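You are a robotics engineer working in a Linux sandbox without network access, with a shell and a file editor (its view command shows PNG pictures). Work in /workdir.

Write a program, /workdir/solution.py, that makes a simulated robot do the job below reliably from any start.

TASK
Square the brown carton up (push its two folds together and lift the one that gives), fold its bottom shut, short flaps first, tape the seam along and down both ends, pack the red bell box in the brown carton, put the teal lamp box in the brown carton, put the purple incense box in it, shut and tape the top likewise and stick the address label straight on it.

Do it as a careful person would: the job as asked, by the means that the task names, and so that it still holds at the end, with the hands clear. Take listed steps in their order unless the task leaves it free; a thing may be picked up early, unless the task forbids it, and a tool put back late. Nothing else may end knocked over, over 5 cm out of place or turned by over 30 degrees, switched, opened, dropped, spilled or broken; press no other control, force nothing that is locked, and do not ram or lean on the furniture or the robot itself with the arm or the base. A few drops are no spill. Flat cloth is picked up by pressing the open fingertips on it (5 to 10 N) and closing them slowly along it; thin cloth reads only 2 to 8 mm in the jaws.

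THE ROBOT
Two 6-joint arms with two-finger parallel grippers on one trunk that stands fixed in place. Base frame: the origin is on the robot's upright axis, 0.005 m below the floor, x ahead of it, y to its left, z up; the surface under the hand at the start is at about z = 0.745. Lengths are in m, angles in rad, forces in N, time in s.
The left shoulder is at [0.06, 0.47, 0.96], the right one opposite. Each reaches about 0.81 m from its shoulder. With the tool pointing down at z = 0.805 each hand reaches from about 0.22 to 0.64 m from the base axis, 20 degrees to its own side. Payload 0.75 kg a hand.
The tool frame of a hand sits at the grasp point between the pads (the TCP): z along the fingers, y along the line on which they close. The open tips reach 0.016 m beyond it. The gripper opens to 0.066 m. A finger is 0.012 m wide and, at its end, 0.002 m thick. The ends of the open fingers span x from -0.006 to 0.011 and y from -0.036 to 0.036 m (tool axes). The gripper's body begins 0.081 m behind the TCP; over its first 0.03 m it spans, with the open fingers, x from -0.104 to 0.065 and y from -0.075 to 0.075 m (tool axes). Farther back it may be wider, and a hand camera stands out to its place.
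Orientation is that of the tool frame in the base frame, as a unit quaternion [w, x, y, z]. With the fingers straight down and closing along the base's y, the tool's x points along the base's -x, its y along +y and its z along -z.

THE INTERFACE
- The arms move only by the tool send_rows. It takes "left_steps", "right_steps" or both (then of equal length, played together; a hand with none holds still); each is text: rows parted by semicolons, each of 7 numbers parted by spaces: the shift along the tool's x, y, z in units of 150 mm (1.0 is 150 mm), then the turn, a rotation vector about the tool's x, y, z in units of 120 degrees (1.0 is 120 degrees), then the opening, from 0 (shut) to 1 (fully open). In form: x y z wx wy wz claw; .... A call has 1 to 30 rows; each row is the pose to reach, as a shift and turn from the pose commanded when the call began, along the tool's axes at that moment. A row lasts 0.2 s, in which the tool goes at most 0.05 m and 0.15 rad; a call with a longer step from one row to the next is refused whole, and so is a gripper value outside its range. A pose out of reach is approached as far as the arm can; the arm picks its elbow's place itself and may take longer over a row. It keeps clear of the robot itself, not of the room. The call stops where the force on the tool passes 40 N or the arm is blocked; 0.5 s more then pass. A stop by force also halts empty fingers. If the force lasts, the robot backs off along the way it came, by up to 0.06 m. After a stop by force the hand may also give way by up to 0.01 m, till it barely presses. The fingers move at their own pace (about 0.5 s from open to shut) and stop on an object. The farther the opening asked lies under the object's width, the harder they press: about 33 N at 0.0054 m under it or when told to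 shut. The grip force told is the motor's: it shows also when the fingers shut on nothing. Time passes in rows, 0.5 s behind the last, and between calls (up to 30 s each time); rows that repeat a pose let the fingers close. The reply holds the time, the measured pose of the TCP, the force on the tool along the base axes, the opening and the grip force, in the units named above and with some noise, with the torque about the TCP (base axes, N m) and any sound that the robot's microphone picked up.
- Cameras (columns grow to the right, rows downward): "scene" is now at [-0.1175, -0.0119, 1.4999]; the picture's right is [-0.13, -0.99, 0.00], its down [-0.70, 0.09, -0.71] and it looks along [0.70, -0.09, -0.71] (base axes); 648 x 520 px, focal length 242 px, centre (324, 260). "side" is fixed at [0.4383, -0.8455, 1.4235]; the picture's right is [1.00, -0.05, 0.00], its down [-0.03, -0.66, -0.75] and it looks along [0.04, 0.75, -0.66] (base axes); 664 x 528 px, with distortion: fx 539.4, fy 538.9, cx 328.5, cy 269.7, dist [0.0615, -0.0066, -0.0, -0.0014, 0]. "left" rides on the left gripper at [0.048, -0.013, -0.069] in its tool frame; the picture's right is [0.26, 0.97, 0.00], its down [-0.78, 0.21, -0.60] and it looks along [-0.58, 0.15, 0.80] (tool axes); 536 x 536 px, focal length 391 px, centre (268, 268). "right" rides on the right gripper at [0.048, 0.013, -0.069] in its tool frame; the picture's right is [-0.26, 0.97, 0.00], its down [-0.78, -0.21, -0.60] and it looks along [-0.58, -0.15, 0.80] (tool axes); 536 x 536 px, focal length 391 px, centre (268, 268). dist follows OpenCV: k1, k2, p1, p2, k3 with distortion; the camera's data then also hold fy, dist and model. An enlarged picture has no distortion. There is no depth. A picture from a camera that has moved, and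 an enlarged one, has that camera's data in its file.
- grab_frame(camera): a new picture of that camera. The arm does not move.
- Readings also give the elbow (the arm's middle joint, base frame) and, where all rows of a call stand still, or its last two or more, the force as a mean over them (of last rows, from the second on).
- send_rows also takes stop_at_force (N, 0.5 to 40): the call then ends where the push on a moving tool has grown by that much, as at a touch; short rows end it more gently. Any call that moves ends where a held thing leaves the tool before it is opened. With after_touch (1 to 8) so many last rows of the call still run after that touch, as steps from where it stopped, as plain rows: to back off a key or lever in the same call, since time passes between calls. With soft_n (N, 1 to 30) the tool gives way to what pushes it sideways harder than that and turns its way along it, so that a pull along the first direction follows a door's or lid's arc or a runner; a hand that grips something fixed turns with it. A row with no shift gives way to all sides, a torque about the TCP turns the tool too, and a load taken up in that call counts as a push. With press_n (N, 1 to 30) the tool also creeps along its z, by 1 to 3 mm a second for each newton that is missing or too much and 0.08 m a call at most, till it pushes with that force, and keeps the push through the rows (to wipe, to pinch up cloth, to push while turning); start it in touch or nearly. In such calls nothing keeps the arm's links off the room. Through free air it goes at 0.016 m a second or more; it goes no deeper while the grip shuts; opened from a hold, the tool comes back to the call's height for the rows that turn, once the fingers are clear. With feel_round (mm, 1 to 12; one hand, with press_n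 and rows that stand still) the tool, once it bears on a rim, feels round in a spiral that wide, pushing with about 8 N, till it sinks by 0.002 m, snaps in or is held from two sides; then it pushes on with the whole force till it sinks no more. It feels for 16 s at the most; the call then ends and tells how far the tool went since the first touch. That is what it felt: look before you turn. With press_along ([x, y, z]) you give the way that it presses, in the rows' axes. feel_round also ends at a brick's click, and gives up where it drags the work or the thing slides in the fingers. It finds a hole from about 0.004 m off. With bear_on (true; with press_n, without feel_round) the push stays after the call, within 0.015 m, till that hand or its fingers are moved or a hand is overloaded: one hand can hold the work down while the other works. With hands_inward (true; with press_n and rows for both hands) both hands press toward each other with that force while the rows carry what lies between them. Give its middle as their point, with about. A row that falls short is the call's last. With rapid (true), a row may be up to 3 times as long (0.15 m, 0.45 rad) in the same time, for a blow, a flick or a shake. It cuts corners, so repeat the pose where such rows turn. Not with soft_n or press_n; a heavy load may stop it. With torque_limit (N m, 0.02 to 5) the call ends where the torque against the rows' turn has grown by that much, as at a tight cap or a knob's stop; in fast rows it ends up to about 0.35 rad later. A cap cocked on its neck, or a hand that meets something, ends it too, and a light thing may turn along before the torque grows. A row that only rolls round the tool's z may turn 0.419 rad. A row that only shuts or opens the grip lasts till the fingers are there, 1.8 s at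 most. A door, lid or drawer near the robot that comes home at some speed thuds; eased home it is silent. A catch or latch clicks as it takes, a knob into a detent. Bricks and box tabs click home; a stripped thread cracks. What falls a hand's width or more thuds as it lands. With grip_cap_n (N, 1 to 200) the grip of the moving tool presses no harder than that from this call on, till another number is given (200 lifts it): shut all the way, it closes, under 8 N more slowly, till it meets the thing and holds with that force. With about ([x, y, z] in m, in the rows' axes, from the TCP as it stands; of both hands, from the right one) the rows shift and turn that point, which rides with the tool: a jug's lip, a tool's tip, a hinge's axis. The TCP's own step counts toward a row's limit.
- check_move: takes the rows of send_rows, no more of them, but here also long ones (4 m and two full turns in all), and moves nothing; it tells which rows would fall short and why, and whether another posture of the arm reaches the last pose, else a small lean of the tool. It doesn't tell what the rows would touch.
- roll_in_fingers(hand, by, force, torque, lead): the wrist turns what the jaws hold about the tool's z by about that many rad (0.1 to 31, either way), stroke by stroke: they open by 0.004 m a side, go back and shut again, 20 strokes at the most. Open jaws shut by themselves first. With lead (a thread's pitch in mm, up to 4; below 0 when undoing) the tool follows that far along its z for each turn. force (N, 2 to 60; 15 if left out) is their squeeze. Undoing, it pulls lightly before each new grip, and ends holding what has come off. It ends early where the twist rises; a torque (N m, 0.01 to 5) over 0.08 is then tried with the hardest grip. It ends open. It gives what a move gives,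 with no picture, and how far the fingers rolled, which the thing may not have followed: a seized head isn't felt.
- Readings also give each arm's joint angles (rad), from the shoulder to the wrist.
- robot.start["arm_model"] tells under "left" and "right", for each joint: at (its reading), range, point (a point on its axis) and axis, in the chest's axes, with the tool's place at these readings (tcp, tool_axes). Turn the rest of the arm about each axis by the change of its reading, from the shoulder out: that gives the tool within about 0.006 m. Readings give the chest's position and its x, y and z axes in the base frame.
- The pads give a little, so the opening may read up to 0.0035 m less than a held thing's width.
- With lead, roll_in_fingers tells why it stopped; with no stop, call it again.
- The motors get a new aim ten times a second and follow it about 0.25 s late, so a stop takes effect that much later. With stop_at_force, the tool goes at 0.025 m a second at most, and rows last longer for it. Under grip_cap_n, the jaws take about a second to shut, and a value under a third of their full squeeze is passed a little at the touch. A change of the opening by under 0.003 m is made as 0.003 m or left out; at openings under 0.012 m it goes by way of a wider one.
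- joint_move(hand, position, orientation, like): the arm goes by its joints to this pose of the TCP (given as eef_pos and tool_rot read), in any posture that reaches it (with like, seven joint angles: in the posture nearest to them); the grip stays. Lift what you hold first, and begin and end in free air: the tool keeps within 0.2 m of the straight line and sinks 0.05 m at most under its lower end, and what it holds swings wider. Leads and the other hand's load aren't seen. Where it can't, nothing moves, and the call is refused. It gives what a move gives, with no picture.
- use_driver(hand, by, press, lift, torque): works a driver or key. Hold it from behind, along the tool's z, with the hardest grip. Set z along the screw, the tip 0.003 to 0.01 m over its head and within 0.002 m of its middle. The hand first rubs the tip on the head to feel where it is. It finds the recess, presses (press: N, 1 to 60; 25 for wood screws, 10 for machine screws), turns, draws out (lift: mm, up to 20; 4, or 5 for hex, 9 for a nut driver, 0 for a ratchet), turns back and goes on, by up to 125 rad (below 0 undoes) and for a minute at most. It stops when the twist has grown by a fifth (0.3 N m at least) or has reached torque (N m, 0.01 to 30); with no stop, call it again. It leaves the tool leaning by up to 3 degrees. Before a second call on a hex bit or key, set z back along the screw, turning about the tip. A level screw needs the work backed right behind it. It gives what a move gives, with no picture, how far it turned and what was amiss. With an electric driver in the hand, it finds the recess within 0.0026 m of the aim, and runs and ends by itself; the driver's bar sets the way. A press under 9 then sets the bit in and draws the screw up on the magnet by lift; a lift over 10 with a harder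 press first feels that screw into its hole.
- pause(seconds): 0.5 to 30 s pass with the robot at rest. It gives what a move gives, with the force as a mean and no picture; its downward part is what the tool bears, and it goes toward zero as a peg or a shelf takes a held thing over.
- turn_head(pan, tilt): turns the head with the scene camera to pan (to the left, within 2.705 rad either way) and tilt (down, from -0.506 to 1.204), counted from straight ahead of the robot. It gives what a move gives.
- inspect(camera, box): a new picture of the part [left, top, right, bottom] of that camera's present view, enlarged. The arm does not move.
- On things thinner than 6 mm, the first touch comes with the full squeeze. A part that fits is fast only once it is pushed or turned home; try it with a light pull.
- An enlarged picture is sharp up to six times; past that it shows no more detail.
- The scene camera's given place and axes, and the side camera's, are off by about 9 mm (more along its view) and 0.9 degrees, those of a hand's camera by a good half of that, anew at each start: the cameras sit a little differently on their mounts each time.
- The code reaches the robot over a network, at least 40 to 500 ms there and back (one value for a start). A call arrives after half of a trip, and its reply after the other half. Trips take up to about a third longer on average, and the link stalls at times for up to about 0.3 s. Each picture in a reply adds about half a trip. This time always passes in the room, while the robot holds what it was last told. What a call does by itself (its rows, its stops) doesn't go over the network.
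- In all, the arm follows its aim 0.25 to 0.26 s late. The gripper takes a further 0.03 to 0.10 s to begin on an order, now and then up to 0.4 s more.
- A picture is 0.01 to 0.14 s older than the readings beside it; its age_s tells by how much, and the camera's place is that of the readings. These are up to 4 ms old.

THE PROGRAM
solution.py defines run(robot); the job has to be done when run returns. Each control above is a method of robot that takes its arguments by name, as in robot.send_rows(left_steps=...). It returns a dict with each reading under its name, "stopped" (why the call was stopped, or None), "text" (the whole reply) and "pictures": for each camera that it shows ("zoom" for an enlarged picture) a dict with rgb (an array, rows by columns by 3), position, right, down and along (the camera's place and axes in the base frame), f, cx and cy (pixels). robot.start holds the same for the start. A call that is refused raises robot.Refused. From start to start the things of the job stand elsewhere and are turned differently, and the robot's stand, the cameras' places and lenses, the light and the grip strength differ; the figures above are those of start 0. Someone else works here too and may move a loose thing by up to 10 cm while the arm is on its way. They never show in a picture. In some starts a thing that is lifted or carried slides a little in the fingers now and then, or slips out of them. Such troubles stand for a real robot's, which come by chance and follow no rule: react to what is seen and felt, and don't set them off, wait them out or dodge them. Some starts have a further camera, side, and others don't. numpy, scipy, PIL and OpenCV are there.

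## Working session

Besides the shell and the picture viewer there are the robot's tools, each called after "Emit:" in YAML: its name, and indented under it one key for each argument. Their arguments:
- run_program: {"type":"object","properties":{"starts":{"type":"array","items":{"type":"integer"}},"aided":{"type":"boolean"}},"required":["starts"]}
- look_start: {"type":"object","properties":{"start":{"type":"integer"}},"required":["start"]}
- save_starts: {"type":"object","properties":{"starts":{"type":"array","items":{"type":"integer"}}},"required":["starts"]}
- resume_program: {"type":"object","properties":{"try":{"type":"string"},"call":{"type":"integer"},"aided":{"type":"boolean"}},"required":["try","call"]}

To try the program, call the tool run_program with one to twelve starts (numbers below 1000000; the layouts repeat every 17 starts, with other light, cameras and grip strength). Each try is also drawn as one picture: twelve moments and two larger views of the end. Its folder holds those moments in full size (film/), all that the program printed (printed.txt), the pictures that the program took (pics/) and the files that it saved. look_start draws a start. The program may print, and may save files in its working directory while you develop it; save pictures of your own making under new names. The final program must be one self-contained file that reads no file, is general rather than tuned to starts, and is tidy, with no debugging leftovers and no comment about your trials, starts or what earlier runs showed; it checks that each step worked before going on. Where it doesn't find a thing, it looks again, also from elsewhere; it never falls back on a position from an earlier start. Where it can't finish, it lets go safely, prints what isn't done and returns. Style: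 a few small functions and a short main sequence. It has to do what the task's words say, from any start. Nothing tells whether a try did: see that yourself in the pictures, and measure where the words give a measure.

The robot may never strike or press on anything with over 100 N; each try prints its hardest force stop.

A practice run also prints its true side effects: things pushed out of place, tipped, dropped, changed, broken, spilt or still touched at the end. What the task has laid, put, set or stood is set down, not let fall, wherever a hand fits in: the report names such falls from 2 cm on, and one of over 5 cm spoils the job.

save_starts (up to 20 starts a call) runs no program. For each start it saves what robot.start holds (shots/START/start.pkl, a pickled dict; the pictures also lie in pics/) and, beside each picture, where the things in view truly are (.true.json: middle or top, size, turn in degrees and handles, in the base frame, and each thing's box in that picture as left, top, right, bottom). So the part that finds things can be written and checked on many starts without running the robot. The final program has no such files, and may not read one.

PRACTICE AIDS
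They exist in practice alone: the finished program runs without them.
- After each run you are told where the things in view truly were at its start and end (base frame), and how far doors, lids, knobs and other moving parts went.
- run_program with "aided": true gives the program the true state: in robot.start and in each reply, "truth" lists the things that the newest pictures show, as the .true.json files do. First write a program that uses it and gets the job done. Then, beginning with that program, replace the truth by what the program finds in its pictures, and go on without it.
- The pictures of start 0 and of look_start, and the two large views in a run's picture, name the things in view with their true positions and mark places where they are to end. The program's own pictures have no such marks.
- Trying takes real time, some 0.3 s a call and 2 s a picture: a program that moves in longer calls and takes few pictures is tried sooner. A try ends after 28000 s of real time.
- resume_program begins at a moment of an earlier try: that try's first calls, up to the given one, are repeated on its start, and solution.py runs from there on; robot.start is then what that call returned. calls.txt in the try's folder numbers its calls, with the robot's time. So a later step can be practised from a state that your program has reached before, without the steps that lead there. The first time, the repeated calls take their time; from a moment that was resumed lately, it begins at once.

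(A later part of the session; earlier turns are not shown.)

```bash
cd /workdir; sed -n 1,330p dev/stages.py
```

```text
from sight import *

# ---------------------------------------------------------------- the table

def find_item(body, item, guess, reach=0.11, yaw=45):
    """An item's place and height."""
    heights = [(height,) for height in dict.fromkeys(item.size[::-1]) if height < 0.1]
    return body.find(item.name, partial(item_shape, item), guess, reach, yaw, heights, item.hue)


def find_gun(body, guess):
    return body.find("tape gun", gun_shape, guess, 0.11, 30)


def find_lying(body, guess, angles):
    body.mat, angle = body.find("lying carton", partial(lying_shape, lower=body.lower), guess, 0.1, 12, [(angle,) for angle in angles])
    body.angle = max(angle, 2)
    body.work = lying_shape(body.mat, body.angle, body.lower)
    return body.mat, body.angle


def find_standing(body, guess, upper, angles=(90,)):
    body.top, body.angle = body.find("standing carton", partial(carton_shape, upper=upper, lower=body.lower), guess, 0.03, 9,
                                     [(angle,) for angle in angles])
    body.work = carton_shape(body.top, body.angle, upper, body.lower)
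    return body.top


def approach(body, find, found, hover):
    """Bring the hands over a thing, and again if it has been moved meanwhile."""
    for _ in range(4):
        hover(*found)
        before, found = found[0], find(found[0])
        if norm(found[0].p - before.p) < 0.008 and norm(found[0].u - before.u) < 0.1:
            return found
    raise Failed("a thing does not stay where it is")


def survey(body):
    """Find the things on the table, and calibrate the arms and cameras on the flat carton."""
    body.blocks["table"] = BASE.block((0.2, -1, 0), (1.2, 1, 0.86))
    for arm in body.arms:
        body.park(arm)
    lamp, _ = find_item(body, ITEMS[1], Place(np.array([0.5, 0.05, 0.745 + BOARD]), rot(Z, -90)), 0.25)
    board, = body.find("order board", board_shape, lamp.shifted(-0.05, -0.044, -BOARD), 0.05, 12, free=(0, 1, 2, 5))
    mat, = body.find("flat carton", flat_shape, board.shifted(0.275, -0.035), 0.11, 30)
    body.blocks["beyond"] = board.block((0.1, 0.36, 0), (0.7, 0.6, 0.35))
    body.mat, body.angle, body.lower = calibrate(body, mat), 2, OPEN
    find_order(body, Place(np.r_[board.p[:2], body.mat.p[2]], board.R))
    body.gun, = find_gun(body, body.board.shifted(body.mat.within(board).p[0] + 0.43, -0.11, BOARD + 0.028, 90))
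    body.blocks.update(table=body.board.block((-0.5, -0.2, -0.5), (1, 0.6, -0.011)), **gun_blocks(body.gun))
    body.work = flat_shape(body.mat)


def find_order(body, guess):
    """Find the order board with the label feeder and the items on it."""
    body.forget("feeder", *ITEMS)
    body.board, = body.find("order board", board_shape, guess, 0.05, 6)
    body.blocks.update(board=board_shape(body.board)[0], feeder=body.board.block((-0.06, -0.155, 0), (0.06, -0.011, 0.087)))
    for item in ITEMS:
        body.blocks[item], = item_shape(item, *find_item(body, item, body.board.shifted(0, 0.08, BOARD)))


def gun_blocks(gun):
    return {"gun": gun.block((-0.06, -0.045, -0.04), (0.247, 0.025, 0.029)), "roll": gun.block((0.078, 0, -0.04), (0.184, 0.08, 0.029))}


def has_room(body, top):
    """Whether the carton would stand on the table between the two boards."""
    corners = np.array([top.at(u, v) for u in (-END, END) for v in (-SIDE, SIDE)])
    u, v, _ = ((corners - body.board.p) @ body.board.R).T
    return 0.108 < u.min() and u.max() < body.gun.within(body.board).p[0] - 0.112 and v.min() > -0.22 and corners[:, 0].min() > 0.2


def spots(body, height):
    """Places for the standing carton's opening, slantwise before the robot, where both hands reach round it best."""
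    for u, v, heading in sorted(itertools.product((0.27, 0.295, 0.32), (-0.09, -0.065, -0.04, -0.01), (-68, -64, -72, -60, -76)),
                                key=lambda spot: spot[0] + abs(spot[1] + 0.06) + abs(spot[2] + 67) / 200):
        spot = Place(body.board.at(u, v, height), rot(Z, heading))
        if has_room(body, spot):
            yield spot


# ---------------------------------------------------------------- squaring and turning the carton

def slide_flat(body, goal):
    """The right hand presses its open fingertips on the flat carton and slides it to a goal."""
    for _ in range(3):
        if abs(goal.within(body.mat).p[0]) > 0.004:
            ways = [tips(mat.at(WIDE, 0, height), aimed(-mat.u, 85), 1, SLOW, 6 * push) for mat, height, push in
                    [(body.mat, 0.05, 0 * Z), (body.mat, 0.008, -Z), (goal, 0.008, unit(goal.p - body.mat.p) - Z), (goal, 0.05, 0 * Z)]]
            body.enter(body.right, ways)
            body.go(body.right, *ways)
            find_lying(body, goal, [2, body.angle])


def at_folds(mat, stance, angle, force=0.0, gap=0.0):
    """The left hand stands on the table, a corner of its rear fingertip level with the low fold's crease. The right leads the other."""
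    (_, travel, least_lean, last_tilt), fresh = stance, np.interp(angle, (12, 36), (1, 0))
    lean, tilt = max(least_lean, np.interp(angle, (5, 25, 45), (16, 38, 54))), last_tilt + fresh * (15 - last_tilt)
    back = max(0.001, 0.041 + (CARD - 0.0515 * np.cos(np.radians(angle))) / np.sin(np.radians(angle)))
    crease = mat.at(np.interp(angle, (8, 45), (0, travel)) + max(0, back - 0.04) - LONG, -0.02, CARD)
    corner = crease + 2 * LONG * mat.u + rot(mat.v, -angle) @ (2 * WIDE * mat.u - CARD * Z)
    below = rot(mat.v, -max(angle, 100)) @ mat.u * np.interp(angle, (20, 80), (0.004, 0.02))
    stop = rot(mat.v, -lean) @ rot(mat.u, tilt) @ frame(-Z, -mat.u) @ rot(Z, 12 * fresh)
    brace = 0.4 * max(0, force - 12) * mat.u - min(0.3 * force, 2) * Z
    return (tips(crease - (back + 0.45 * gap) * mat.u - 0.0015 * Z, stop, 1, 0.004, brace, finger=1),
            tips(corner - below + (0.0045 + gap) * mat.u, aimed(-mat.u, 90), 0.7, 0.004, -force * mat.u))


def push_open(body, stance, force):
    """Push the folds together and lead the one that gives up and over, since the card springs half way back."""
    def hover(mat, angle):
        for arm, *ways in list(zip(body.arms, *[at_folds(mat, stance, later, 0, 0.01) for later in np.linspace(angle, 55, 5)]))[::-1]:
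            body.enter(arm, [ways[0].moved(0.04 * Z), *ways])

    def lead(*angles):
        """Whether the folds stay at the fingers and come together with them."""
        forces = np.interp(angles, (0, 2, 4, 20, 36, 60), (5, 0.8 * force, force, force, 14, 3))
        body.together(at_folds(mat, stance, max(later, angle), push) for later, push in zip(angles, forces))
        passed.extend(angles)
        return -0.006 < (body.right.lag - body.left.lag) @ mat.u < 0.013

    slide_flat(body, body.mat.shifted(stance[0], 0))
    mat, angle = approach(body, lambda guess: find_lying(body, guess, [body.angle]), (body.mat, body.angle), hover)
    body.together([at_folds(mat, stance, angle, 0, 0.01)])
    mat, passed = mat.shifted(body.left.lag @ mat.u - 0.0045, 0), []
    if lead(0, 2, 4, 8) and all(map(lead, (14, 20, 28, 36))):
        lead(*range(45, 130, 7))
        body.wait(12)
        body.go(body.right, *[body.right.goal.moved(u * mat.u + 0.04 * Z, SLOW) for u in (0.08, 0.16)])
    else:
        body.together([at_folds(mat, stance, max(angle, 2), 2) for angle in passed[::-1]] + [at_folds(mat, stance, 2, 0, 0.01)])
    body.together([[arm.goal.moved(0.08 * Z - 0.004 * arm.side * mat.u, STEADY) for arm in body.arms]])
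    body.park(body.left)
    find_lying(body, mat.shifted(0.07, 0), (80, 2, 15, 25, 40, 55, 65, 72, 88))


def square(body):
    for force in (19, 23, 19, 23, 27):
        if body.angle < 55:
            free = min(body.mat.shifted(LONG + 2 * WIDE, v).within(body.gun).p[1] - gap for v, gap in [(-0.137, 0.1), (0, 0.122), (0.137, 0.1)])
            shifts = {min(shift, free): None for shift in (0, 0.01, 0.02, 0.03, 0.045, 0.07, 0.1, -0.02, -0.04, -0.06)}
            stances = itertools.product(shifts, (0.1, 0.08, 0.06), (16, 23), (0, 15, -15))
            body.best(partial(push_open, force=force), stances)
    body.check(body.angle > 55, "the carton does not open")


def stand_up(body, plan):
    """Pinch the lying carton's upper wall over its flap, and stand the carton on its far end."""
    (goal, offset, sidle), arm, lying = plan, body.right, mouth(body.mat, body.angle)

    def on_wall(top, grip, sidle=min(sidle, 0)):
        return tips(top.at(offset, WIDE * np.sin(np.radians(body.angle)) + CARD / 2, -0.009),
                    rot(top.v, -sidle) @ frame(-top.R[:, 2], -top.v), grip, SLOW)

    ahead, stood = on_wall(lying, 1, sidle), on_wall(goal, 0)
    lifted, over = on_wall(lying, 0).moved(0.04 * Z, SLOW), stood.moved(0.03 * Z, STEADY)
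    middle = Way(*[part[0] for part in between(lifted, over, 2)[:2]], 0).moved(0.07 * Z, STEADY)
    ways = [ahead.moved(0.012 * Z - 0.12 * ahead.R[:, 2]), ahead.moved(-0.03 * ahead.R[:, 2], STEADY), on_wall(lying, 1), lifted,
            middle, over, stood, Way(stood.p - 0.115 * stood.R[:, 2] - 0.015 * goal.v, rot(goal.u, 15) @ stood.R, 1, STEADY)]
    body.enter(arm, ways)
    body.go(arm, *ways)
    body.work = carton_shape(goal, body.angle, OPEN, body.lower)
    body.park(arm)
    find_standing(body, goal, OPEN, body.angle + np.array([0, -6, 6, 12]))


def stand_at(body, goal):
    find_lying(body, body.mat, body.angle + np.array([0, -6, 6]))
    body.best(stand_up, itertools.product([goal], (0, 0.05, -0.05), (15, 30, -15, 45, -30)))


def shear(body, spot, peak=150):
    """Pull the long flaps past each other and back, so that the standing carton rests square at a spot."""
    def on_flaps(top, angle, grip, height=0.0):
        far = WIDE * rot(Z, angle) @ X + [-0.07, CARD / 2, 0]
        return [tips(top.at(*arm.side * far[:2], FLAP - 0.016 + height), aimed(arm.side * top.u, 46 - 4 * arm.side), grip, SLOW) for arm in body.arms]

    def skewed(angles):
        return [on_flaps(spot.shifted(-WIDE * np.cos(np.radians(angle)), 0), angle, 0) for angle in angles]

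    there = [on_flaps(body.top, body.angle, 0.5, 0.045), on_flaps(body.top, body.angle, 0.5), *skewed(np.linspace(90, peak, 7))]
    for arm, ways in zip(body.arms, zip(*there)):
        body.enter(arm, list(ways))
    body.together(there)
    body.wait(10)
    body.together([*skewed(np.linspace(peak, 90, 7)), on_flaps(spot, 90, 0.4, 0.05)])
    find_standing(body, spot, OPEN, (90, 84, 96))


def set_square(body):
    """Stand the opened carton bottom up where both hands can work on it, with square corners."""
    def work_at(double, spot):
        stand_at(double, spot.shifted(0.02, 0.005))
        shear(double, spot)
        seal(double)

    spot = body.choose(work_at, spots(body, 2 * HALF + FLAP))
    body.insist(body.right, stand_at, spot.shifted(0.02, 0.005))
    for attempt in range(3):
        shear(body, spot, np.clip(135 + 1.5 * (90 - body.angle) + 10 * attempt, 0, 155) if body.angle < 88 else 88)
        if abs(body.angle - 89.5) < 2.5:
            return
    raise Failed("the carton does not stay square")


def tip_over(body, mat):
    """Clamp the carton between its ends and lay it on its far side, so that its open end faces the robot."""
    top = body.top

    def clamp(pivot, angle, gap, force):
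        return (tips(pivot.at(-END - 0.002 - gap, 0), aimed(pivot.u, 10), 0, SLOW, force * pivot.u),
                tips(pivot.at(END + 0.002 + gap, 0), rot(pivot.u, -angle) @ aimed(-pivot.u, 10), 1, SLOW, -force * pivot.u))

    first, last = top.shifted(0, -0.05, -HALF), mat.shifted(0, 0, SIDE + 0.051)
    change = last.within(first)
    ways = [clamp(first.shifted(0, 0, 0.08), 0, 0.03, 0), clamp(first, 0, 0.015, 0), clamp(first, 0, 0, 0), clamp(first, 0, 0, 12)]
    for share in np.linspace(0, 1, 7):
        pivot = first.nudged(share * np.r_[change.p, rotvec(change.R)]).shifted(0, 0, 0.015 + 0.057 * np.sin(np.pi * share))
        ways.append(clamp(pivot, 90 * share, 0, 12))
    ways += [clamp(last, 90, 0, 12), clamp(last, 90, 0.02, 0), clamp(last.shifted(0, 0, 0.1), 90, 0.03, 0)]
    for arm, own in zip(body.arms, zip(*ways)):
        body.enter(arm, list(own))
    body.together(ways)
    body.mat, body.angle, body.lower, body.work = mat, 90, SHUT, lying_shape(mat, 90, SHUT)
    body.park(body.left)


def turn_upright(body):
    """Turn the carton over and stand it to the right of the spot where it will be shut."""
    def work_at(double, spot):
        double.top, double.lower, double.spot = spot.shifted(ASIDE, 0), SHUT, spot
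        double.park(double.right)
        for step in (pack, seal, stick_label):
            step(double)

    def turn_by(body, mat):
        tip_over(body, mat)
        body.insist(body.right, stand_at, body.spot.shifted(ASIDE, 0))

    find_order(body, body.board)
    body.spot = body.choose(work_at, (spot for spot in spots(body, 2 * HALF + CARD / 2) if has_room(body, spot.shifted(ASIDE, 0))))
    body.best(turn_by, [body.board.shifted(u, v, 0, yaw) for v, u, yaw in itertools.product((0, -0.04, 0.04), (0.32, 0.28), (10, 0, 20))])


# ---------------------------------------------------------------- flaps

def fold_short(body, top):
    """Push both short flaps down against each other. The left hand stays on its flap."""
    ways = {}
    for arm in body.arms:
        inward = arm.side * top.u
        ways[arm] = [tips(top.at(-arm.side * END, 0, -0.004) + rot(arm.side * top.v, angle) @ (radius * Z - gap * inward),
                          aimed(inward, pitch), 1, SLOW)
                     for angle, radius, gap, pitch in [(0, 0.075, 0.03, 40), (0, 0.068, 0.004, 40), (20, 0.068, 0.004, 45),
                                                       (45, 0.066, 0.004, 50), (70, 0.062, 0.004, 55), (98, 0.052, 0.004, 60)]]
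        body.enter(arm, ways[arm])
    body.move(ways)
    body.wait(5)
    aside = tips(top.at(-0.077, -0.04, -0.008), aimed(top.u, 47), 0, SLOW, -4 * Z)
    body.go(body.left, body.left.goal.moved(0.045 * Z - 0.02 * top.u, SLOW), aside.moved(0.045 * Z - 0.018 * top.u, STEADY), aside)
    body.go(body.right, body.right.goal.moved(0.05 * Z + 0.02 * top.u, STEADY))


def overbend(body, top):
    """Squeeze the right short flap against its wall, so that it springs back no farther than level."""
    arm, astride = body.right, tips(top.at(0.1125, 0.035, -0.039), rot(top.u, 20) @ frame(-Z, -top.u), 0.8, SLOW)
    body.go(arm, astride.moved(0.1 * Z), astride)
    body.open(arm, 0.36)
    body.wait(10)
    body.go(arm, astride.moved(0.09 * Z, SLOW), astride.moved(0.13 * Z + 0.08 * top.u))


def fold_long(body, top, arm, pitch, angle):
    """Pinch the near (left hand) or far (right hand) long flap by its end and fold it."""
    def on_flap(angle, grip, out=0.099):
        fold = rot(-arm.side * top.u, angle)
        return tips(top.at(-arm.side * out, -arm.side * SIDE) + fold @ (0.06 * Z), fold @ aimed(arm.side * top.u, pitch), grip, SLOW)

    ways = [on_flap(0, 0.5, 0.15), on_flap(0, 0.5), *[on_flap(part, 0) for part in np.linspace(0, angle, 5)]]
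    body.enter(arm, ways)
    body.go(arm, *ways)
    body.check(arm.width > 0.0012, "a long flap is not in the hand")
    return on_flap


def holding(top):
    """The open left hand comes down on the near long flap, and then with one finger on each."""
    return [tips(top.at(-0.065, v, height), aimed(top.u, 24), 1, SLOW, -force * Z)
            for v, height, force in [(-0.03, 0.1, 0), (-0.028, 0.06, 0), (-0.013, 0.05, 0), (-0.002, 0.036, 0), (0, 0.006, 10)]]


def fold_flaps(body):
    """Fold the short flaps, then the long ones. In the end the open left hand presses both long flaps shut."""
    left, right = body.arms
    fold_short(body, body.top)
    overbend(body, body.top)
    top = find_standing(body, body.top, (0, None, 0, None))
    on_far = body.best(lambda body, pitch: fold_long(body, top, body.right, pitch, 80), (34, 28, 40, 45))
    body.work = carton_shape(top, 90, (0, 90, 80, 90), body.lower)
    body.go(left, left.goal.moved(0.04 * Z - 0.06 * top.u, STEADY))
    on_near = fold_long(body, top, left, 20, 58)
    body.wait(12)
    body.go(left, on_near(45, 0), on_near(33, 0), on_near(33, 0.5, 0.15))
    body.work = carton_shape(top, 90, (33, 90, 80, 90), body.lower)
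    ways = holding(top)
    body.enter(left, ways)
    body.go(left, *ways[:-1])
    body.go(right, on_far(73, 0), on_far(73, 0.25, 0.16))
    body.go(left, ways[-1])
    body.check(norm(left.lag) < 0.015, "the flaps do not lie flat")
    find_standing(body, top, FOLDED)


# ---------------------------------------------------------------- tape

WALL, TWISTS = END + ROLLER_RADIUS, (0, 6, -6, 12, -12)
GUN_BALLS = np.array([[-0.045, 0, 0, 0.02], [0.02, 0, 0, 0.02], [0.17, -0.015, 0, 0.034], [0.21, -0.02, 0, 0.034]]
                     + [[*ROLL + 0.022 * rot(Z, angle) @ X, 0.032] for angle in range(0, 360, 60)])


def carry(arm, gun):
    """Note how the gun sits in the tool's axes."""
    arm.gun, arm.weight = gun, 4.0
    arm.load = np.column_stack([gun.p + GUN_BALLS[:, :3] @ gun.R.T, GUN_BALLS[:, 3]])


def held_gun(droop):
    R = rot(Y, -droop) @ np.diag([1.0, -1, -1])
```

```bash
cd /workdir; sed -n 330,590p dev/stages.py
```

```text
    R = rot(Y, -droop) @ np.diag([1.0, -1, -1])
    return Place(np.array([0.003, 0, 0.013]) - R @ [0.038, 0, -0.013], R)


def slid(arm):
    """How far the gun has slid forward in the jaws."""
    return 0.038 - (np.array([0.003, 0, 0.013]) - arm.gun.p) @ arm.gun.u


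def on_handle(gun, twist, grip):
    return tips(gun.at(0.038, 0, -0.018), rot(Z, twist) @ aimed(-gun.u, 90), grip, SLOW)


def lift_gun(body, twist):
    arm = body.right

    def hover(gun):
        grasp = on_handle(gun, twist, 0.8)
        body.enter(arm, [grasp.moved(0.06 * Z), grasp])

    gun, = approach(body, partial(find_gun, body), [body.gun], hover)
    body.forget("gun", "roll")
    body.go(arm, on_handle(gun, twist, 0.8), on_handle(gun, twist, 0))
    carry(arm, held_gun(0))
    body.go(arm, arm.goal.moved(0.06 * Z, SLOW), arm.goal.moved(0.2 * Z, STEADY))
    carry(arm, held_gun(25))


def show_gun(body, pitch=-22):
    body.enter(body.right, [tips(np.r_[body.top.at(0.25, 0)[:2], 1.15], aimed(body.top.v, pitch), 0)])


def take_gun(body):
    """Take the gun by its handle and let it swing in a light grip till it hangs nose down."""
    arm = body.right
    body.insist(arm, Body.best, lift_gun, TWISTS)
    show_gun(body, -33)
    for squeeze in (26, 20, 15, 12, 9.5, 200):
        body.send({arm: [arm.aim] * 4}, grip_cap_n=squeeze)
    carry(arm, held_gun(-19))


def find_held_gun(body):
    arm = body.right
    show_gun(body)
    body.check(arm.width > 0.012, "the tape gun is not in the hand")
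    side, = body.find("tape gun in the hand", lambda side: gun_shape(side.turned(X, -90)), (arm.pose @ arm.gun).turned(X, 90), 0.02, 20)
    carry(arm, side.turned(X, -90).within(arm.pose))


def rolling(body, u, height, swing, pace=0.0025, push=(0, 0), tilt=0):
    """The roller in the seam's plane, with the gun's nose swung toward the carton's right end."""
    top, gun = body.top, body.right.gun
    R = rot(top.u, -tilt) @ rot(top.v, -swing) @ frame(-top.v, top.u) @ gun.R.T
    return Way(top.at(u, 0, height + CARD / 2) - R @ gun.at(*ROLLER), R, 0, pace, push[0] * top.u + push[1] * Z)


def roll(body, *rows):
    """Lead the roller, and count how often tape is heard to come off the roll."""
    before = body.heard.count("rip")
    body.go(body.right, *[rolling(body, *row) for row in rows])
    return body.heard.count("rip") - before if body.robot else np.inf


def tape_right_half(body):
    """Press the roller on the right end till the tape takes, which may shift the carton, and roll up and on to the middle."""
    swing = -66 if body.lower == SHUT else -72
    roll(body, (0.22, 0.04, -20, FAST), (WALL + 0.02, -0.04, swing, STEADY), (WALL + 0.002, -0.04, swing, SLOW))
    for force in (7, 10, 14):
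        roll(body, (WALL, -0.04, swing, SLOW, (-force, 0)))
        if body.heard:
            break
    rips = len(body.heard) + roll(body, (WALL, -0.002, -73, 0.0025, (-force - 1, 0)))
    body.top = body.top.shifted(min(0, (body.right.pose @ body.right.gun).shifted(*ROLLER).within(body.top).p[0] - WALL), 0)
    roll(body, (WALL, 0.012, -73, 0.0025, (-4, 0)), (WALL + 0.005, 0.034, -60, SLOW), (0.11, 0.024, -8, STEADY))
    return rips >= 2 and roll(body, *[(u, ROLLER_RADIUS, -8, 0.0025, (0, -9)) for u in (0.11, 0)]) >= 4


def tape_left_end(body, stance):
    """The left hand presses on the far flap while the roller swings into the left end, twisting the gun in the jaws, and goes down."""
    (tilt, u, yaw, pitch), top = stance, body.top
    press = tips(top.at(u, 0.066, 0.004), aimed(rot(Z, -yaw) @ top.u, pitch) @ rot(Z, -30), 0, SLOW, -17 * Z)
    above = press.moved(0.03 * Z + 0.01 * (top.v - top.u))
    body.enter(body.left, [above, press])
    body.go(body.left, press)
    rips = roll(body, (0.003 - WALL, -0.003, 66, 0.003, (0, 0), tilt))
    for bite in np.arange(0.008, 0.027, 0.003):
        rips += roll(body, (bite - WALL, -0.005, 66 + 600 * bite, 0.002, (0, 0), tilt))
        if rips:
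            break
    rips += roll(body, (bite + 0.002 - WALL, -0.034, 78, 0.002, (0, 0), tilt), (-0.008 - WALL, -0.036, 70, 0.003, (0, 0), tilt))
    body.go(body.left, above)
    body.park(body.left)
    return rips >= 2


def tape_left_half(body):
    body.go(body.left, body.left.goal.moved(0.04 * Z - 0.03 * body.top.u))
    body.park(body.left)
    rips = roll(body, (-0.106, ROLLER_RADIUS, -8, 0.0025, (0, -9)), (-END, 0.024, 0, SLOW), (-WALL, 0.026, 35, STEADY),
                (-WALL - 0.008, 0.008, 56, STEADY))
    ended = body.best(tape_left_end, itertools.product((0, 6, 12), (-0.07, -0.085), (35, 43, 27), (38, 30)))
    whole = rips >= 4 and ended and "snap" not in body.heard
    roll(body, (-WALL - 0.04, 0.02, 30, STEADY), (-WALL - 0.04, 0.09, 0, STEADY))
    return whole


def lay_tape(body):
    """Lay one unbroken strip up the right end, along the seam and down the left end, while the left hand holds the flaps."""
    for _ in range(5):
        find_held_gun(body)
        if abs(slid(body.right)) > 0.012:
            for step in (return_gun, take_gun, find_held_gun):
                step(body)
        ways = holding(find_standing(body, body.top, FOLDED))
        if not body.left.push.any():
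            body.enter(body.left, ways)
        body.go(body.left, ways[-1])
        body.heard = []
        if tape_right_half(body) and tape_left_half(body):
            return
        body.go(body.right, body.right.goal.moved(0.06 * Z, STEADY))
    raise Failed("the tape does not take")


def lower_gun(body, twist):
    arm, grasp = body.right, on_handle(body.gun.shifted(-slid(body.right) - 0.005, 0), twist, 0)
    carry(arm, held_gun(25))
    body.enter(arm, [grasp.moved(0.2 * Z), grasp])
    arm.load = np.zeros((0, 4))
    body.go(arm, grasp.moved(0.08 * Z, STEADY), grasp.moved(0.003 * Z, SLOW))
    arm.weight = 0.0
    body.go(arm, grasp._replace(grip=0.8).moved(0.1 * Z, STEADY))


def return_gun(body):
    body.best(lower_gun, TWISTS)
    body.blocks.update(gun_blocks(*find_gun(body, body.gun)))
    find_standing(body, body.top, FOLDED)


def seal(body):
    for step in (fold_flaps, take_gun, lay_tape, return_gun):
        step(body)


# ---------------------------------------------------------------- packing

ASIDE = 0.13


def pick(body, arm, item, guess, grasps, further):
    """Take an item by the best of some grasps (quarter turn, twist, pitch) and go on through further waypoints."""
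    def plan(found, grasp):
        (place, height), (quarter, twist, pitch) = found, grasp
        length, width, _ = 2 * item_shape(item, *found)[0][2]
        bite = Place(np.array([(0.025 - length / 2) * bool(twist), 0, 0.85 * height - 0.011]), np.eye(3))
        held = place.turned(Z, quarter * (length == width)) @ bite
        way = tips(held.p, rot(Z, twist) @ aimed(arm.side * held.u, pitch), 1, SLOW)
        return [way.moved(0.05 * Z), way, *further(way._replace(grip=0), bite, pitch, height)]

    def follow(body, ways):
        body.enter(getattr(body, arm.name), ways)
        body.go(getattr(body, arm.name), *ways)

    def hover(*found):
        chosen[:] = body.choose(lambda double, grasp: follow(double, plan(found, grasp)), grasps)
        body.enter(arm, plan(found, chosen))

    find, chosen = partial(find_item, body, item), []
    ways = plan(approach(body, find, find(guess), hover), chosen)
    body.go(arm, *ways[:2])
    body.open(arm, 0, 12)
    body.check(arm.width > 0.025, f"the {item.name} is not in the hand")
    body.go(arm, *ways[2:])


def pass_on(body, item, guess):
    """The left hand brings an item from the board to where the right hand reaches it."""
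    def further(grasp, bite, pitch, _):
        down = tips((relay @ bite).p, aimed(relay.u, pitch), 0, SLOW)
        return [grasp.moved(0.09 * Z, STEADY), down.moved(0.1 * Z, STEADY), down, down._replace(grip=1).moved(0.06 * Z, STEADY)]

    relay = relay_place(body)
    pick(body, body.left, item, guess, list(itertools.product((0, 90), (0, 15, 28, 38), (60, 50, 42, 35))), further)
    body.park(body.left)


def put_in(body, item):
    """The right hand sets an item down in the carton, leaning so that the item comes to stand near a long wall."""
    top = body.top

    def further(grasp, bite, pitch, height):
        R = rot(top.u, item.lean) @ aimed(-top.u, pitch)
        down = tips(top.at(item.slot, 0.104 * R[:, 2] @ top.v + 0.004 * np.sign(item.lean), bite.p[2] + 0.017 - 2 * HALF), R, 0, SLOW)
        free = down._replace(grip=min(1, (2 * item_shape(item, top, height)[0][2][1] + 0.009) / JAWS))
        return [grasp.moved(0.21 * Z, STEADY), down.moved(0.2 * Z, STEADY), down.moved(0.04 * Z, STEADY), down,
                free.moved(0.05 * Z, SLOW), free.moved(0.17 * Z, STEADY)]

    pick(body, body.right, item, relay_place(body), [(0, 0, 66), (0, 0, 70), (0, 0, 62)], further)
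    body.park(body.right)


def relay_place(body):
    return body.top.shifted(-0.235, 0, body.board.p[2] - body.top.p[2])


def push_home(body):
    """Push the carton by its right end to the spot where both hands can work on it."""
    ways = [tips(top.at(END + gap, 0, -0.014), aimed(-top.u, 38), 1, SLOW)
            for top, gap in [(body.top, 0.02), (body.top, 0.005), (body.spot, 0.001), (body.spot, 0.04)]]
    body.enter(body.right, ways)
    body.go(body.right, *ways)
    find_standing(body, body.spot, OPEN)


def pack(body):
    for item in ITEMS:
        middle, axes, half = body.blocks.pop(item)
        body.insist(body.left, pass_on, item, Place(middle - half[2] * Z, axes))
        body.insist(body.right, put_in, item)
        find_standing(body, body.top, OPEN)
    push_home(body)


# ---------------------------------------------------------------- label

def stick_label(body):
    """Peel the label off by its free end, lay it along the near flap and dab it down from its far end on."""
    left, right, top = body.left, body.right, body.top
    feeder = body.blocks.pop("feeder")
    label, = body.find("address label", label_shape, body.board.shifted(0, -0.096, 0.087), 0.05, 15)
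    grasp = tips(label.at(0, -0.044), aimed(label.v, 50) @ rot(Z, 90), 0.3, SLOW)
    flap, held = top.shifted(0, -SIDE / 2, 0.002), grasp._replace(grip=0)
    ways = [grasp.moved(-0.06 * grasp.R[:, 2]), grasp]
    ways += [held.moved(up * Z + ahead * label.v, 0.004) for up, ahead in [(0.02, 0), (0.05, 0.01), (0.08, 0.025), (0.15, 0.05)]]
    ways += [tips(flap.at(u, 0, height), aimed(top.u, 40) @ rot(Z, 90), 0, SLOW)
             for u, height in [(-0.015, 0.13), (-0.015, 0.08), (-0.037, 0.045), (-0.05, 0.022)]]
    body.work = [*body.work, feeder]
    body.enter(left, ways)
    body.go(left, *ways)

    def dabs(*places):
        pressed = [tips(flap.at(u, 0), aimed(-top.u, 60), 0.5, SLOW, -8 * Z) for u in places]
        return [way for dab in pressed for way in (dab.moved(0.015 * Z, STEADY), dab, dab.moved(0.015 * Z, STEADY))]

    ways = dabs(0.048, 0.032, 0.016, 0, -0.016, -0.032, -0.048)
    body.enter(right, [ways[0].moved(0.04 * Z), *ways])
    body.go(right, *ways[:8])
    body.open(left, 0.15)
    body.go(left, left.goal.moved(-0.03 * top.u, 0.004), left.goal.moved(0.06 * (Z - top.u)))
    body.park(left)
    body.go(right, *ways[8:], ways[-1].moved(0.05 * Z))
    body.park(right)
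```

```bash
cd /workdir; cat dev/sight.py
```

```text
from core import *

# ---------------------------------------------------------------- shapes of the things, as lists of blocks

# The carton: half its inner length and width, half a wall's height, a flap's length, the card.
LONG, WIDE, HALF, FLAP, CARD = 0.12, 0.085, 0.0507, 0.086, 0.0035
END, SIDE = LONG + CARD / 2, WIDE + CARD / 2
OPEN, SHUT, FOLDED = (0,) * 4, (90,) * 4, (90, None, 90, None)
BOARD = 0.012
# In the gun's axes (from the middle of its handle: toward the roller, toward the roll, up as it lies).
ROLL, ROLLER, ROLLER_RADIUS = np.array([0.131, 0.0255, 0]), np.array([0.234, -0.033, 0]), 0.0125


class Item(NamedTuple):
    """A box to pack: its size and hue, its place along the carton and the hand's lean there."""
    name: str
    size: tuple
    hue: float
    slot: float
    lean: float


ITEMS = [Item("red bell box", (0.05, 0.05, 0.075), 358, -0.056, 24), Item("teal lamp box", (0.052, 0.052, 0.06), 180, 0.004, 24),
         Item("purple incense box", (0.13, 0.042, 0.036), 285, -0.032, -15)]


def standing(place, length, width, height):
    return place.block((-length / 2, -width / 2, 0), (length / 2, width / 2, height))


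def ring(place, radius):
    return [place.turned(Z, angle).block((-0.004, radius, 0), (0.004, radius, 0)) for angle in range(0, 360, 20)]


def carton_shape(top, angle=90, upper=OPEN, lower=OPEN):
    """top is the middle of the opening, angle that of the near left corner. Flaps count near, right, far, left."""
    blocks, slant = [], WIDE * rot(Z, angle) @ X
    for k, (middle, heading) in enumerate([(-slant, 0), (LONG * X, angle), (slant, 180), (-LONG * X, 180 + angle)]):
        wall = top.shifted(*middle[:2], -HALF, heading).shifted(0, -CARD / 2)
        half, hinge = (WIDE, HALF - 0.004) if k % 2 else (LONG, HALF)
        blocks.append(wall.block((-half, -CARD / 2, -hinge), (half, CARD / 2, hinge)))
        for end, fold in ((1, upper[k]), (-1, lower[k])):
            if fold is not None:
                flap = wall.shifted(0, 0, end * hinge).turned(X, end * (90 - fold))
                blocks.append(flap.block((0.003 - half, 0, -CARD / 2), (half - 0.003, FLAP, CARD / 2)))
    return blocks


def mouth(mat, angle):
    """The near opening of the carton that lies on its side. mat is the table under the lowest wall's middle."""
    rise = WIDE * rot(Y, -angle) @ X
    return mat.shifted(rise[0], -HALF, CARD + rise[2]).turned(X, 90)


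def lying_shape(mat, angle, lower=OPEN):
    return carton_shape(mouth(mat, angle), angle, OPEN, lower)


def flat_shape(mat):
    return lying_shape(mat, 2)


def item_shape(item, place, height):
    """An item that stands on the side which makes it most nearly this high."""
    height, *others = sorted(item.size, key=lambda side: abs(side - height))
    return [standing(place, max(others), min(others), height)]


def board_shape(board):
    return [standing(board, 0.2, 0.32, BOARD), *label_shape(board.shifted(0, -0.096, 0.087))]


def label_shape(label):
    return [standing(label, 0.076, 0.114, 0), standing(label.shifted(0, 0.026, -0.075), 0.118, 0.116, 0.074)]


def gun_shape(gun):
    face = gun.shifted(*ROLL + 0.024 * Z)
    return [gun.block((-0.058, -0.01, -0.015), (0.058, 0.01, 0.015)), *ring(face, 0.0542), *ring(face, 0.0382),
            *ring(gun.shifted(*ROLLER + 0.027 * Z), ROLLER_RADIUS)]


# ---------------------------------------------------------------- sight

class View(NamedTuple):
    """A picture with its camera: place (axes right, down, along), focal length and centre."""
    place: Place
    f: float
    centre: np.ndarray
    rgb: np.ndarray
    heed: np.ndarray = np.float32(1)

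    def pixels(self, points):
        seen = (points - self.place.p) @ self.place.R
        return self.centre + self.f * seen[..., :2] / np.maximum(seen[..., 2:], 0.01)

    def scale(self, point):
        """Pixels to a metre at a point."""
        return self.f / max((point - self.place.p) @ self.place.R[:, 2], 0.05)

    def slopes(self, blur):
        """The colours' change from pixel to pixel, across and down, as a share of the brightness there."""
        soft = cv2.GaussianBlur(self.rgb.astype(np.float32), (0, 0), blur)
        light = cv2.GaussianBlur(soft.sum(axis=2), (0, 0), 20)[..., None] + 40
        return [self.heed * slope / light for slope in np.gradient(soft, axis=(1, 0))]

    def only(self, hue):
        """This view without fine light print, in which only the edges of what has this hue count."""
        plain = cv2.morphologyEx(self.rgb, cv2.MORPH_OPEN, np.ones((7, 7)))
        hsv = cv2.cvtColor(cv2.blur(plain, (3, 3)).astype(np.float32), cv2.COLOR_RGB2HSV)
        mask = (np.abs((hsv[..., 0] - hue + 180) % 360 - 180) < (14 if hue > 340 else 40)) & (hsv[..., 1] > 0.35)
        mask = cv2.medianBlur((mask & (hsv[..., 2] > 20)).astype(np.float32), 5)
        return self._replace(rgb=plain, heed=cv2.dilate(mask, np.ones((21, 21)))[..., None])


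def outline(view, blocks, hiders):
    """Points on the blocks' edges that the camera sees, with the edges' normals in the picture and their blocks."""
    spots = []
    for k, (_, _, half) in enumerate(blocks):
        for along, corner in itertools.product(range(3), [(0, 1, 1), (0, 1, -1), (0, -1, 1), (0, -1, -1)]):
            count = int(half[along] / 0.003)
            spots += [(k, along, *np.roll(np.r_[(2 * n + 1) / count - 1, corner[1:]], along) * half) for n in range(count)]
    spots = np.unique(spots, axis=0)
    owners, along, spots = spots[:, 0].astype(int), spots[:, 1].astype(int), spots[:, 2:]
    points = on_blocks(blocks, owners, spots)
    middles, axes, halves = map(np.array, zip(*blocks, *hiders))
    inside = np.einsum("nbi,bij->nbj", points[:, None] - middles, axes)
    toward = np.einsum("ni,bij->nbj", view.place.p - points, axes) + 1e-9
    hull = np.sign(toward) * (halves - 0.0002)
    hidden = np.maximum(((-hull - inside) / toward).max(axis=2), 0) < np.minimum(((hull - inside) / toward).min(axis=2), 1)
    joined = (np.abs(inside) < halves + 0.0002).all(axis=2)[:, :len(blocks)].sum(axis=1) > 1
    pixels = view.pixels(points)
    normals = unit(view.pixels(points + 0.001 * axes[owners, :, along]) - pixels)[:, ::-1] * [1, -1]
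    shown = ~hidden.any(axis=1) & ~joined & ((pixels > 3) & (pixels < np.array(view.rgb.shape[1::-1]) - 4)).all(axis=1)
    return owners[shown], spots[shown], normals[shown]


def on_blocks(blocks, owners, spots):
    middles, axes, _ = map(np.array, zip(*blocks))
    return middles[owners] + np.einsum("nij,nj->ni", axes[owners], spots)


class Edges:
    """The picture's edges next to a shape's outline, looked for about reach metres to both sides."""

    def __init__(self, view, blocks, hiders, reach):
        owners, spots, normals = outline(view, blocks, hiders)
        if len(spots) < 20:
            raise Failed("a thing is hidden from the camera")
        points = on_blocks(blocks, owners, spots)
        steps = np.linspace(-2.5, 2.5, 101)
        self.width = max(reach * view.scale(points.mean(axis=0)), 1.0)
        lines = view.pixels(points)[:, None] + self.width * steps[:, None] * normals[:, None]
        across, down = (cv2.remap(slope, lines.astype(np.float32), None, cv2.INTER_CUBIC)
                        for slope in view.slopes(0.8 + self.width / 10))
        strength = norm(across * normals[:, None, :1] + down * normals[:, None, 1:])
        peaks = (strength > 0.003) & (strength >= np.roll(strength, 1, 1)) & (strength >= np.roll(strength, -1, 1))
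        appeal = peaks * np.sqrt(strength) * np.exp(-steps ** 2 / 2) * (np.abs(steps) < 2.4)
        found = appeal.any(axis=1)
        self.sought, self.owners, self.spots, self.normals = len(spots), owners[found], spots[found], normals[found]
        self.pixels, self.strength = (values[found, appeal[found].argmax(axis=1)] for values in (lines, strength))

    def misfit(self, view, blocks):
        """How far each edge lies from the outline, in widths of the search."""
        off = view.pixels(on_blocks(blocks, self.owners, self.spots)) - self.pixels
        return (off * self.normals).sum(axis=1) / self.width


def search(view, shape, guess, reach, yaw, forms):
    """The place and form, on a grid round a guess, at which a shape's outline meets most edges."""
    scale = view.scale(guess.p)
    across, down = view.slopes(max(1.0, 0.0012 * scale))
    spread = np.ones((1 + 2 * round(0.0015 * scale),) * 2)
    planes = np.array([np.pad(cv2.dilate(np.tanh(norm(across * np.cos(a) + down * np.sin(a)) * scale / 30), spread), 1)
                       for a in np.arange(8) * np.pi / 8])
    steps = np.arange(-reach, reach + 0.002, 0.004)
    shifts = np.array([(u, v, 0) for u in steps for v in steps])
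    best = (-1, guess, forms[0])
    for form in forms:
        blocks = shape(guess, *form)
        owners, spots, normals = outline(view, blocks, [])
        some = slice(None, None, 1 + len(spots) // 250)
        points = (on_blocks(blocks, owners[some], spots[some]) - guess.p) @ guess.R
        angles = np.arctan2(normals[some, 1], normals[some, 0])
        for turned in np.linspace(-yaw, yaw, 3 + 2 * int(2.5 * yaw * norm(points).max())) if len(points) else []:
            pixels = view.pixels(guess.p + (points @ rot(Z, turned).T + shifts[:, None]) @ guess.R.T)
            columns, rows = np.clip(pixels + 1.5, 0, np.array(planes.shape[:0:-1]) - 1).astype(int).T
            scores = planes[np.round((angles - np.radians(turned)) * 8 / np.pi).astype(int)[:, None] % 8, rows, columns].mean(axis=0)
            scores *= 1 if form is forms[0] else 0.93
            if scores.max() > best[0]:
                best = scores.max(), guess.shifted(*shifts[scores.argmax()], turned), form
    return best[1:]


def refine(view, shape, place, form, hiders, free):
    """Fit a shape's place, in the free ones of its six ways, and its form to the picture's edges."""
    def changed(x):
        return place.nudged(x[:len(free)] @ np.eye(6)[list(free)]), *(form + 100 * x[len(free):])

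    x = np.zeros(len(free) + len(form))
    for reach in (0.006, 0.006, 0.003, 0.0015, 0.001) if len(free) > 3 else (0.003, 0.0015, 0.001):
        edges = Edges(view, shape(*changed(x)), hiders, reach)
        x = least_squares(lambda x: np.r_[edges.misfit(view, shape(*changed(x))), x], x, loss="cauchy", f_scale=0.5).x
    share = (np.abs(edges.misfit(view, shape(*changed(x)))) < 1) @ np.minimum(edges.strength / 0.012, 1) / edges.sought
    return changed(x), share, edges


class Worker(Body):
    """The body with its cameras, and what it knows of how they sit on their mounts."""

    def __init__(self, robot):
        super().__init__(robot)
        self.mounts = {camera: np.zeros(6) for camera in ("scene", "left", "right")}
        self.recover([])
        self.call("turn_head", pan=-0.2, tilt=0.9)
        self.wide = self.take("grab_frame", camera="scene")
        self.lenses = {arm.name: self.take("grab_frame", camera=arm.name).place.within(arm.told) for arm in self.arms}

    def take(self, control, **arguments):
        """A picture with its camera's place as told."""
        picture, = self.call(control, **arguments)["pictures"].values()
        axes = Rotation.from_matrix(np.column_stack([picture["right"], picture["down"], picture["along"]])).as_matrix()
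        return View(Place(np.array(picture["position"]), axes), picture["f"],
                    np.array([picture["cx"], picture["cy"]]) - 0.5, picture["rgb"])

    def lens(self, arm, q):
        """Where a hand's camera truly is at these readings of the joints."""
        return Place(*arm.chain(q + arm.offsets)[:2]) @ self.lenses[arm.name].nudged(self.mounts[arm.name])

    def corrected(self, view):
        return view._replace(place=self.wide.place.nudged(self.mounts["scene"]) @ view.place.within(self.wide.place))

    def zoom(self, blocks, margin):
        """An enlarged picture of some blocks from the head."""
        corners = [middle + axes @ ((half + margin) * signs) for middle, axes, half in blocks
                   for signs in itertools.product((-1, 1), repeat=3)]
        pixels, size = self.wide.pixels(np.array(corners)), np.array(self.wide.rgb.shape[1::-1])
        half = size / 2 * np.clip((np.ptp(pixels, axis=0) / size).max(), 0.15, 1)
        middle = np.clip((pixels.min(axis=0) + pixels.max(axis=0)) / 2, half, size - half)
        return self.corrected(self.take("inspect", camera="scene", box=np.r_[middle - half, middle + half].astype(int).tolist()))

    def peek(self, arm, blocks, _):
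        """A picture from a hand's camera, which goes over the blocks for it if that hand is free."""
        before, free = arm.target, arm.grip > 0 and not arm.push.any()
        for q in self.viewpoints(arm, blocks[0][0], int(free)):
            self.swing(arm, q)
        view = self.take("grab_frame", camera=arm.name)._replace(place=self.lens(arm, arm.q))
        if free:
            self.swing(arm, before)
        return view

    def viewpoints(self, arm, target, count):
        """Joint angles, far apart from each other, at which a hand's camera looks at a point."""
        chance, hand, found = np.random.default_rng(1), BASE.within(self.lenses[arm.name]), []
        for _ in range(500):
            sight = rot(Z, chance.uniform(0, 360)) @ rot(X, chance.uniform(0, 45)) @ -Z
            p, R = Place(target - chance.uniform(0.33, 0.44) * sight, frame(sight, X)).turned(Z, chance.uniform(0, 360)) @ hand
            q = arm.posture([Way(p, R, 1)])[None]
            if arm.room(p[None], R[None], q) > 0.02 and self.gaps(arm, q) > 0.06 and abs(q[0, 4]) > 0.3:
                found.append(q[0])
        chosen, weights = [arm.target], np.array([3, 3, 3, 1, 2, 0.7])
        for _ in range(min(count, len(found))):
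            chosen.append(max(found, key=lambda q: norm(weights * (chosen - q)).min()))
        return sorted(chosen[1:], key=lambda q: q[5])

    def fit(self, view, shape, guess, reach, yaw, forms=((),), free=range(6)):
        """A shape's place and form near a guess, the share of its outline that the picture bears out, and the edges."""
        balls = [ball for arm in self.arms for centres, radii in [arm.balls(arm.q[None] + arm.offsets, loaded=False)]
                 for ball in zip(centres[0], radii)]
        hiders = [block for name, block in self.blocks.items() if name in ("platform", "feeder", *ITEMS)]
        hiders += [(centre, np.eye(3), np.full(3, 0.8 * radius)) for centre, radius in balls
                   if (centre - view.place.p) @ view.place.R[:, 2] > 1.5 * radius]
        return refine(view, shape, *search(view, shape, guess, reach, yaw, forms), hiders, free)

    def find(self, name, shape, guess, reach, yaw, forms=((),), hue=None, free=(0, 1, 5)):
        """A thing's place and form. Where it is not near the guess, look farther round, then from the hands."""
        if not self.robot:
            return guess, *forms[0]
        blocks, fits = [block for form in forms for block in shape(guess, *form)], {0: None}
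        for more, look in enumerate([self.zoom, self.zoom, partial(self.peek, self.right), partial(self.peek, self.left)]):
            reach, yaw = (max(reach, 0.12), max(yaw, 30)) if more else (reach, yaw)
            with suppress(Failed):
                view = look(blocks, 0.7 * reach)
                found, share, _ = self.fit(view.only(hue) if hue else view, shape, guess, reach, yaw, forms, free)
                fits[share] = found
            if max(fits) > (0.45 if more else 0.62):
                return fits[max(fits)]
        raise Failed(f"the {name} is not to be seen")


# ---------------------------------------------------------------- calibration

def sightings(body, arm, mat):
    """The flat carton's edges as a hand's camera sees them from several sides."""
    for q in body.viewpoints(arm, mat.at(WIDE, 0), 9):
        body.swing(arm, q)
        view = body.take("grab_frame", camera=arm.name)
        with suppress(Failed):
            _, share, edges = body.fit(view, flat_shape, mat, 0.06, 9)
            if share > 0.35:
                yield arm, arm.q, view, edges
    body.park(arm)


def calibrate(body, mat):
    """Find the arms' offsets, the cameras' mounts and the carton's place that make all its pictures agree."""
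    overview = body.zoom(flat_shape(mat), 0.02)
    seen = [*sightings(body, body.right, mat), *sightings(body, body.left, mat)]
    body.check(len(seen) >= 14, "the hands' cameras do not see the carton")
    spreads = np.array([[0.01, 0.01, 0.01, 0.05, 0.05, 0.05]] * 2 + [[0.005, 0.005, 0.001] * 2]
                       + [[0.005] * 3 + [0.006] * 3] * 2 + [[0.008] * 3 + [0.012] * 3, [1, 1, 1, 0, 0, 1]])

    def adopt(x):
        body.left.offsets, body.right.offsets, stands, *mounts, change = x.reshape(-1, 6) * spreads
        body.left.stand, body.right.stand = stands.reshape(2, 3)
        body.mounts = dict(zip(("left", "right", "scene"), mounts))
        views = [view._replace(place=body.lens(arm, q)) for arm, q, view, _ in seen]
        return views + [body.corrected(overview)], flat_shape(mat.nudged(change))

    def misfits(x):
        views, blocks = adopt(x)
        return np.concatenate([found.misfit(view, blocks) for found, view in zip(edges, views)])

    x, edges = np.zeros(spreads.size), [found for *_, found in seen + [body.fit(overview, flat_shape, mat, 0.008, 1)]]
    for slack, reach in [(20, None), (3, None), (0.5, 0.002), (0.5, 0.001), (0.5, None)]:
        x = least_squares(lambda x: np.r_[slack * np.arctan(misfits(x) / slack), 2 * x], x, ftol=1e-4).x
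        views, blocks = adopt(x)
        edges = [Edges(view, blocks, [], reach) for view in views] if reach else edges
    body.check(np.median(np.abs(misfits(x))) < 0.6, "the cameras disagree about the carton")
    for arm in body.arms:
        arm.halt()
        body.settle(arm)
    return mat.nudged(x[-6:] * spreads[-1])
```

```bash
cd /workdir; cat brief.sh; cat /tmp/w/sq.py
```

```text
#!/bin/bash
# brief.sh RUNPREFIX [from-step]: condensed logs
cd /workdir; for d in runs/$1*; do echo "## $d"; sed -n "/== ${2:-1} /,\$p" $d/log.txt | sed 's/  */ /g; s/ [bflr][bt]f=90//g; s/ carton//; s/ cpu [0-9]$//; s/; the commanded pose is now the measured one//; s/array//; s/moved/m/; s/\[ /[/g; s/ lw=2$//; s/ box//' | grep -v "overbend.*held thing" | cut -c1-${3:-170}; done
import sys; sys.path.insert(0,'/workdir/dev')
from rec import *
def show(run,a,z):
    _,n,st=pickle.load(open(glob.glob(f'/workdir/runs/{run}/state_1_*')[0],'rb')); b=Worker.__new__(Worker); b.__dict__.update(st)
    n0=min(int(f.split('_')[-2]) for f in glob.glob(f'/workdir/runs/{run}/state_*')); n0=0 if n0<10 else n0; F0=None; print(run)
    for i,(name,kw,r) in enumerate(Tape(run).all,n0):
        if a<=i<=z and 'left_eef_pos' in r:
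            b.left.read(r); b.right.read(r); T={t['name']:t for t in r.get('truth') or []}; c=T.get('brown carton'); w=T.get('brown carton left wall') or T.get('brown carton right wall')
            F=b.gauge@Place(np.r_[c['centre'][:2],b.mat.p[2]],rot(Z,c['yaw'])); F0=F0 or F; f=lambda x:' '.join(f'{v:.0f}' for v in x)
            L=(b.left.pose.at(.003,.033,.016)-F.at(-LONG,0))@F.R; R=(b.right.pose.at(.003,0,.016)-F.at(.29,0))@F.R
            print(i,f"c[{f(F.within(F0).p[:2]*1000)}] y{az(F.within(F0)):.0f} t{c['tilt']} w{w['now'] if w else -1:.0f} L[{f(L*1000)}] F[{f(b.left.force@F.R)}] R[{f(R*1000)}] F[{f(b.right.force@F.R)}]")
for x in sys.argv[1:]: r,a,z=x.split(':'); show(r,int(a),int(z))
```

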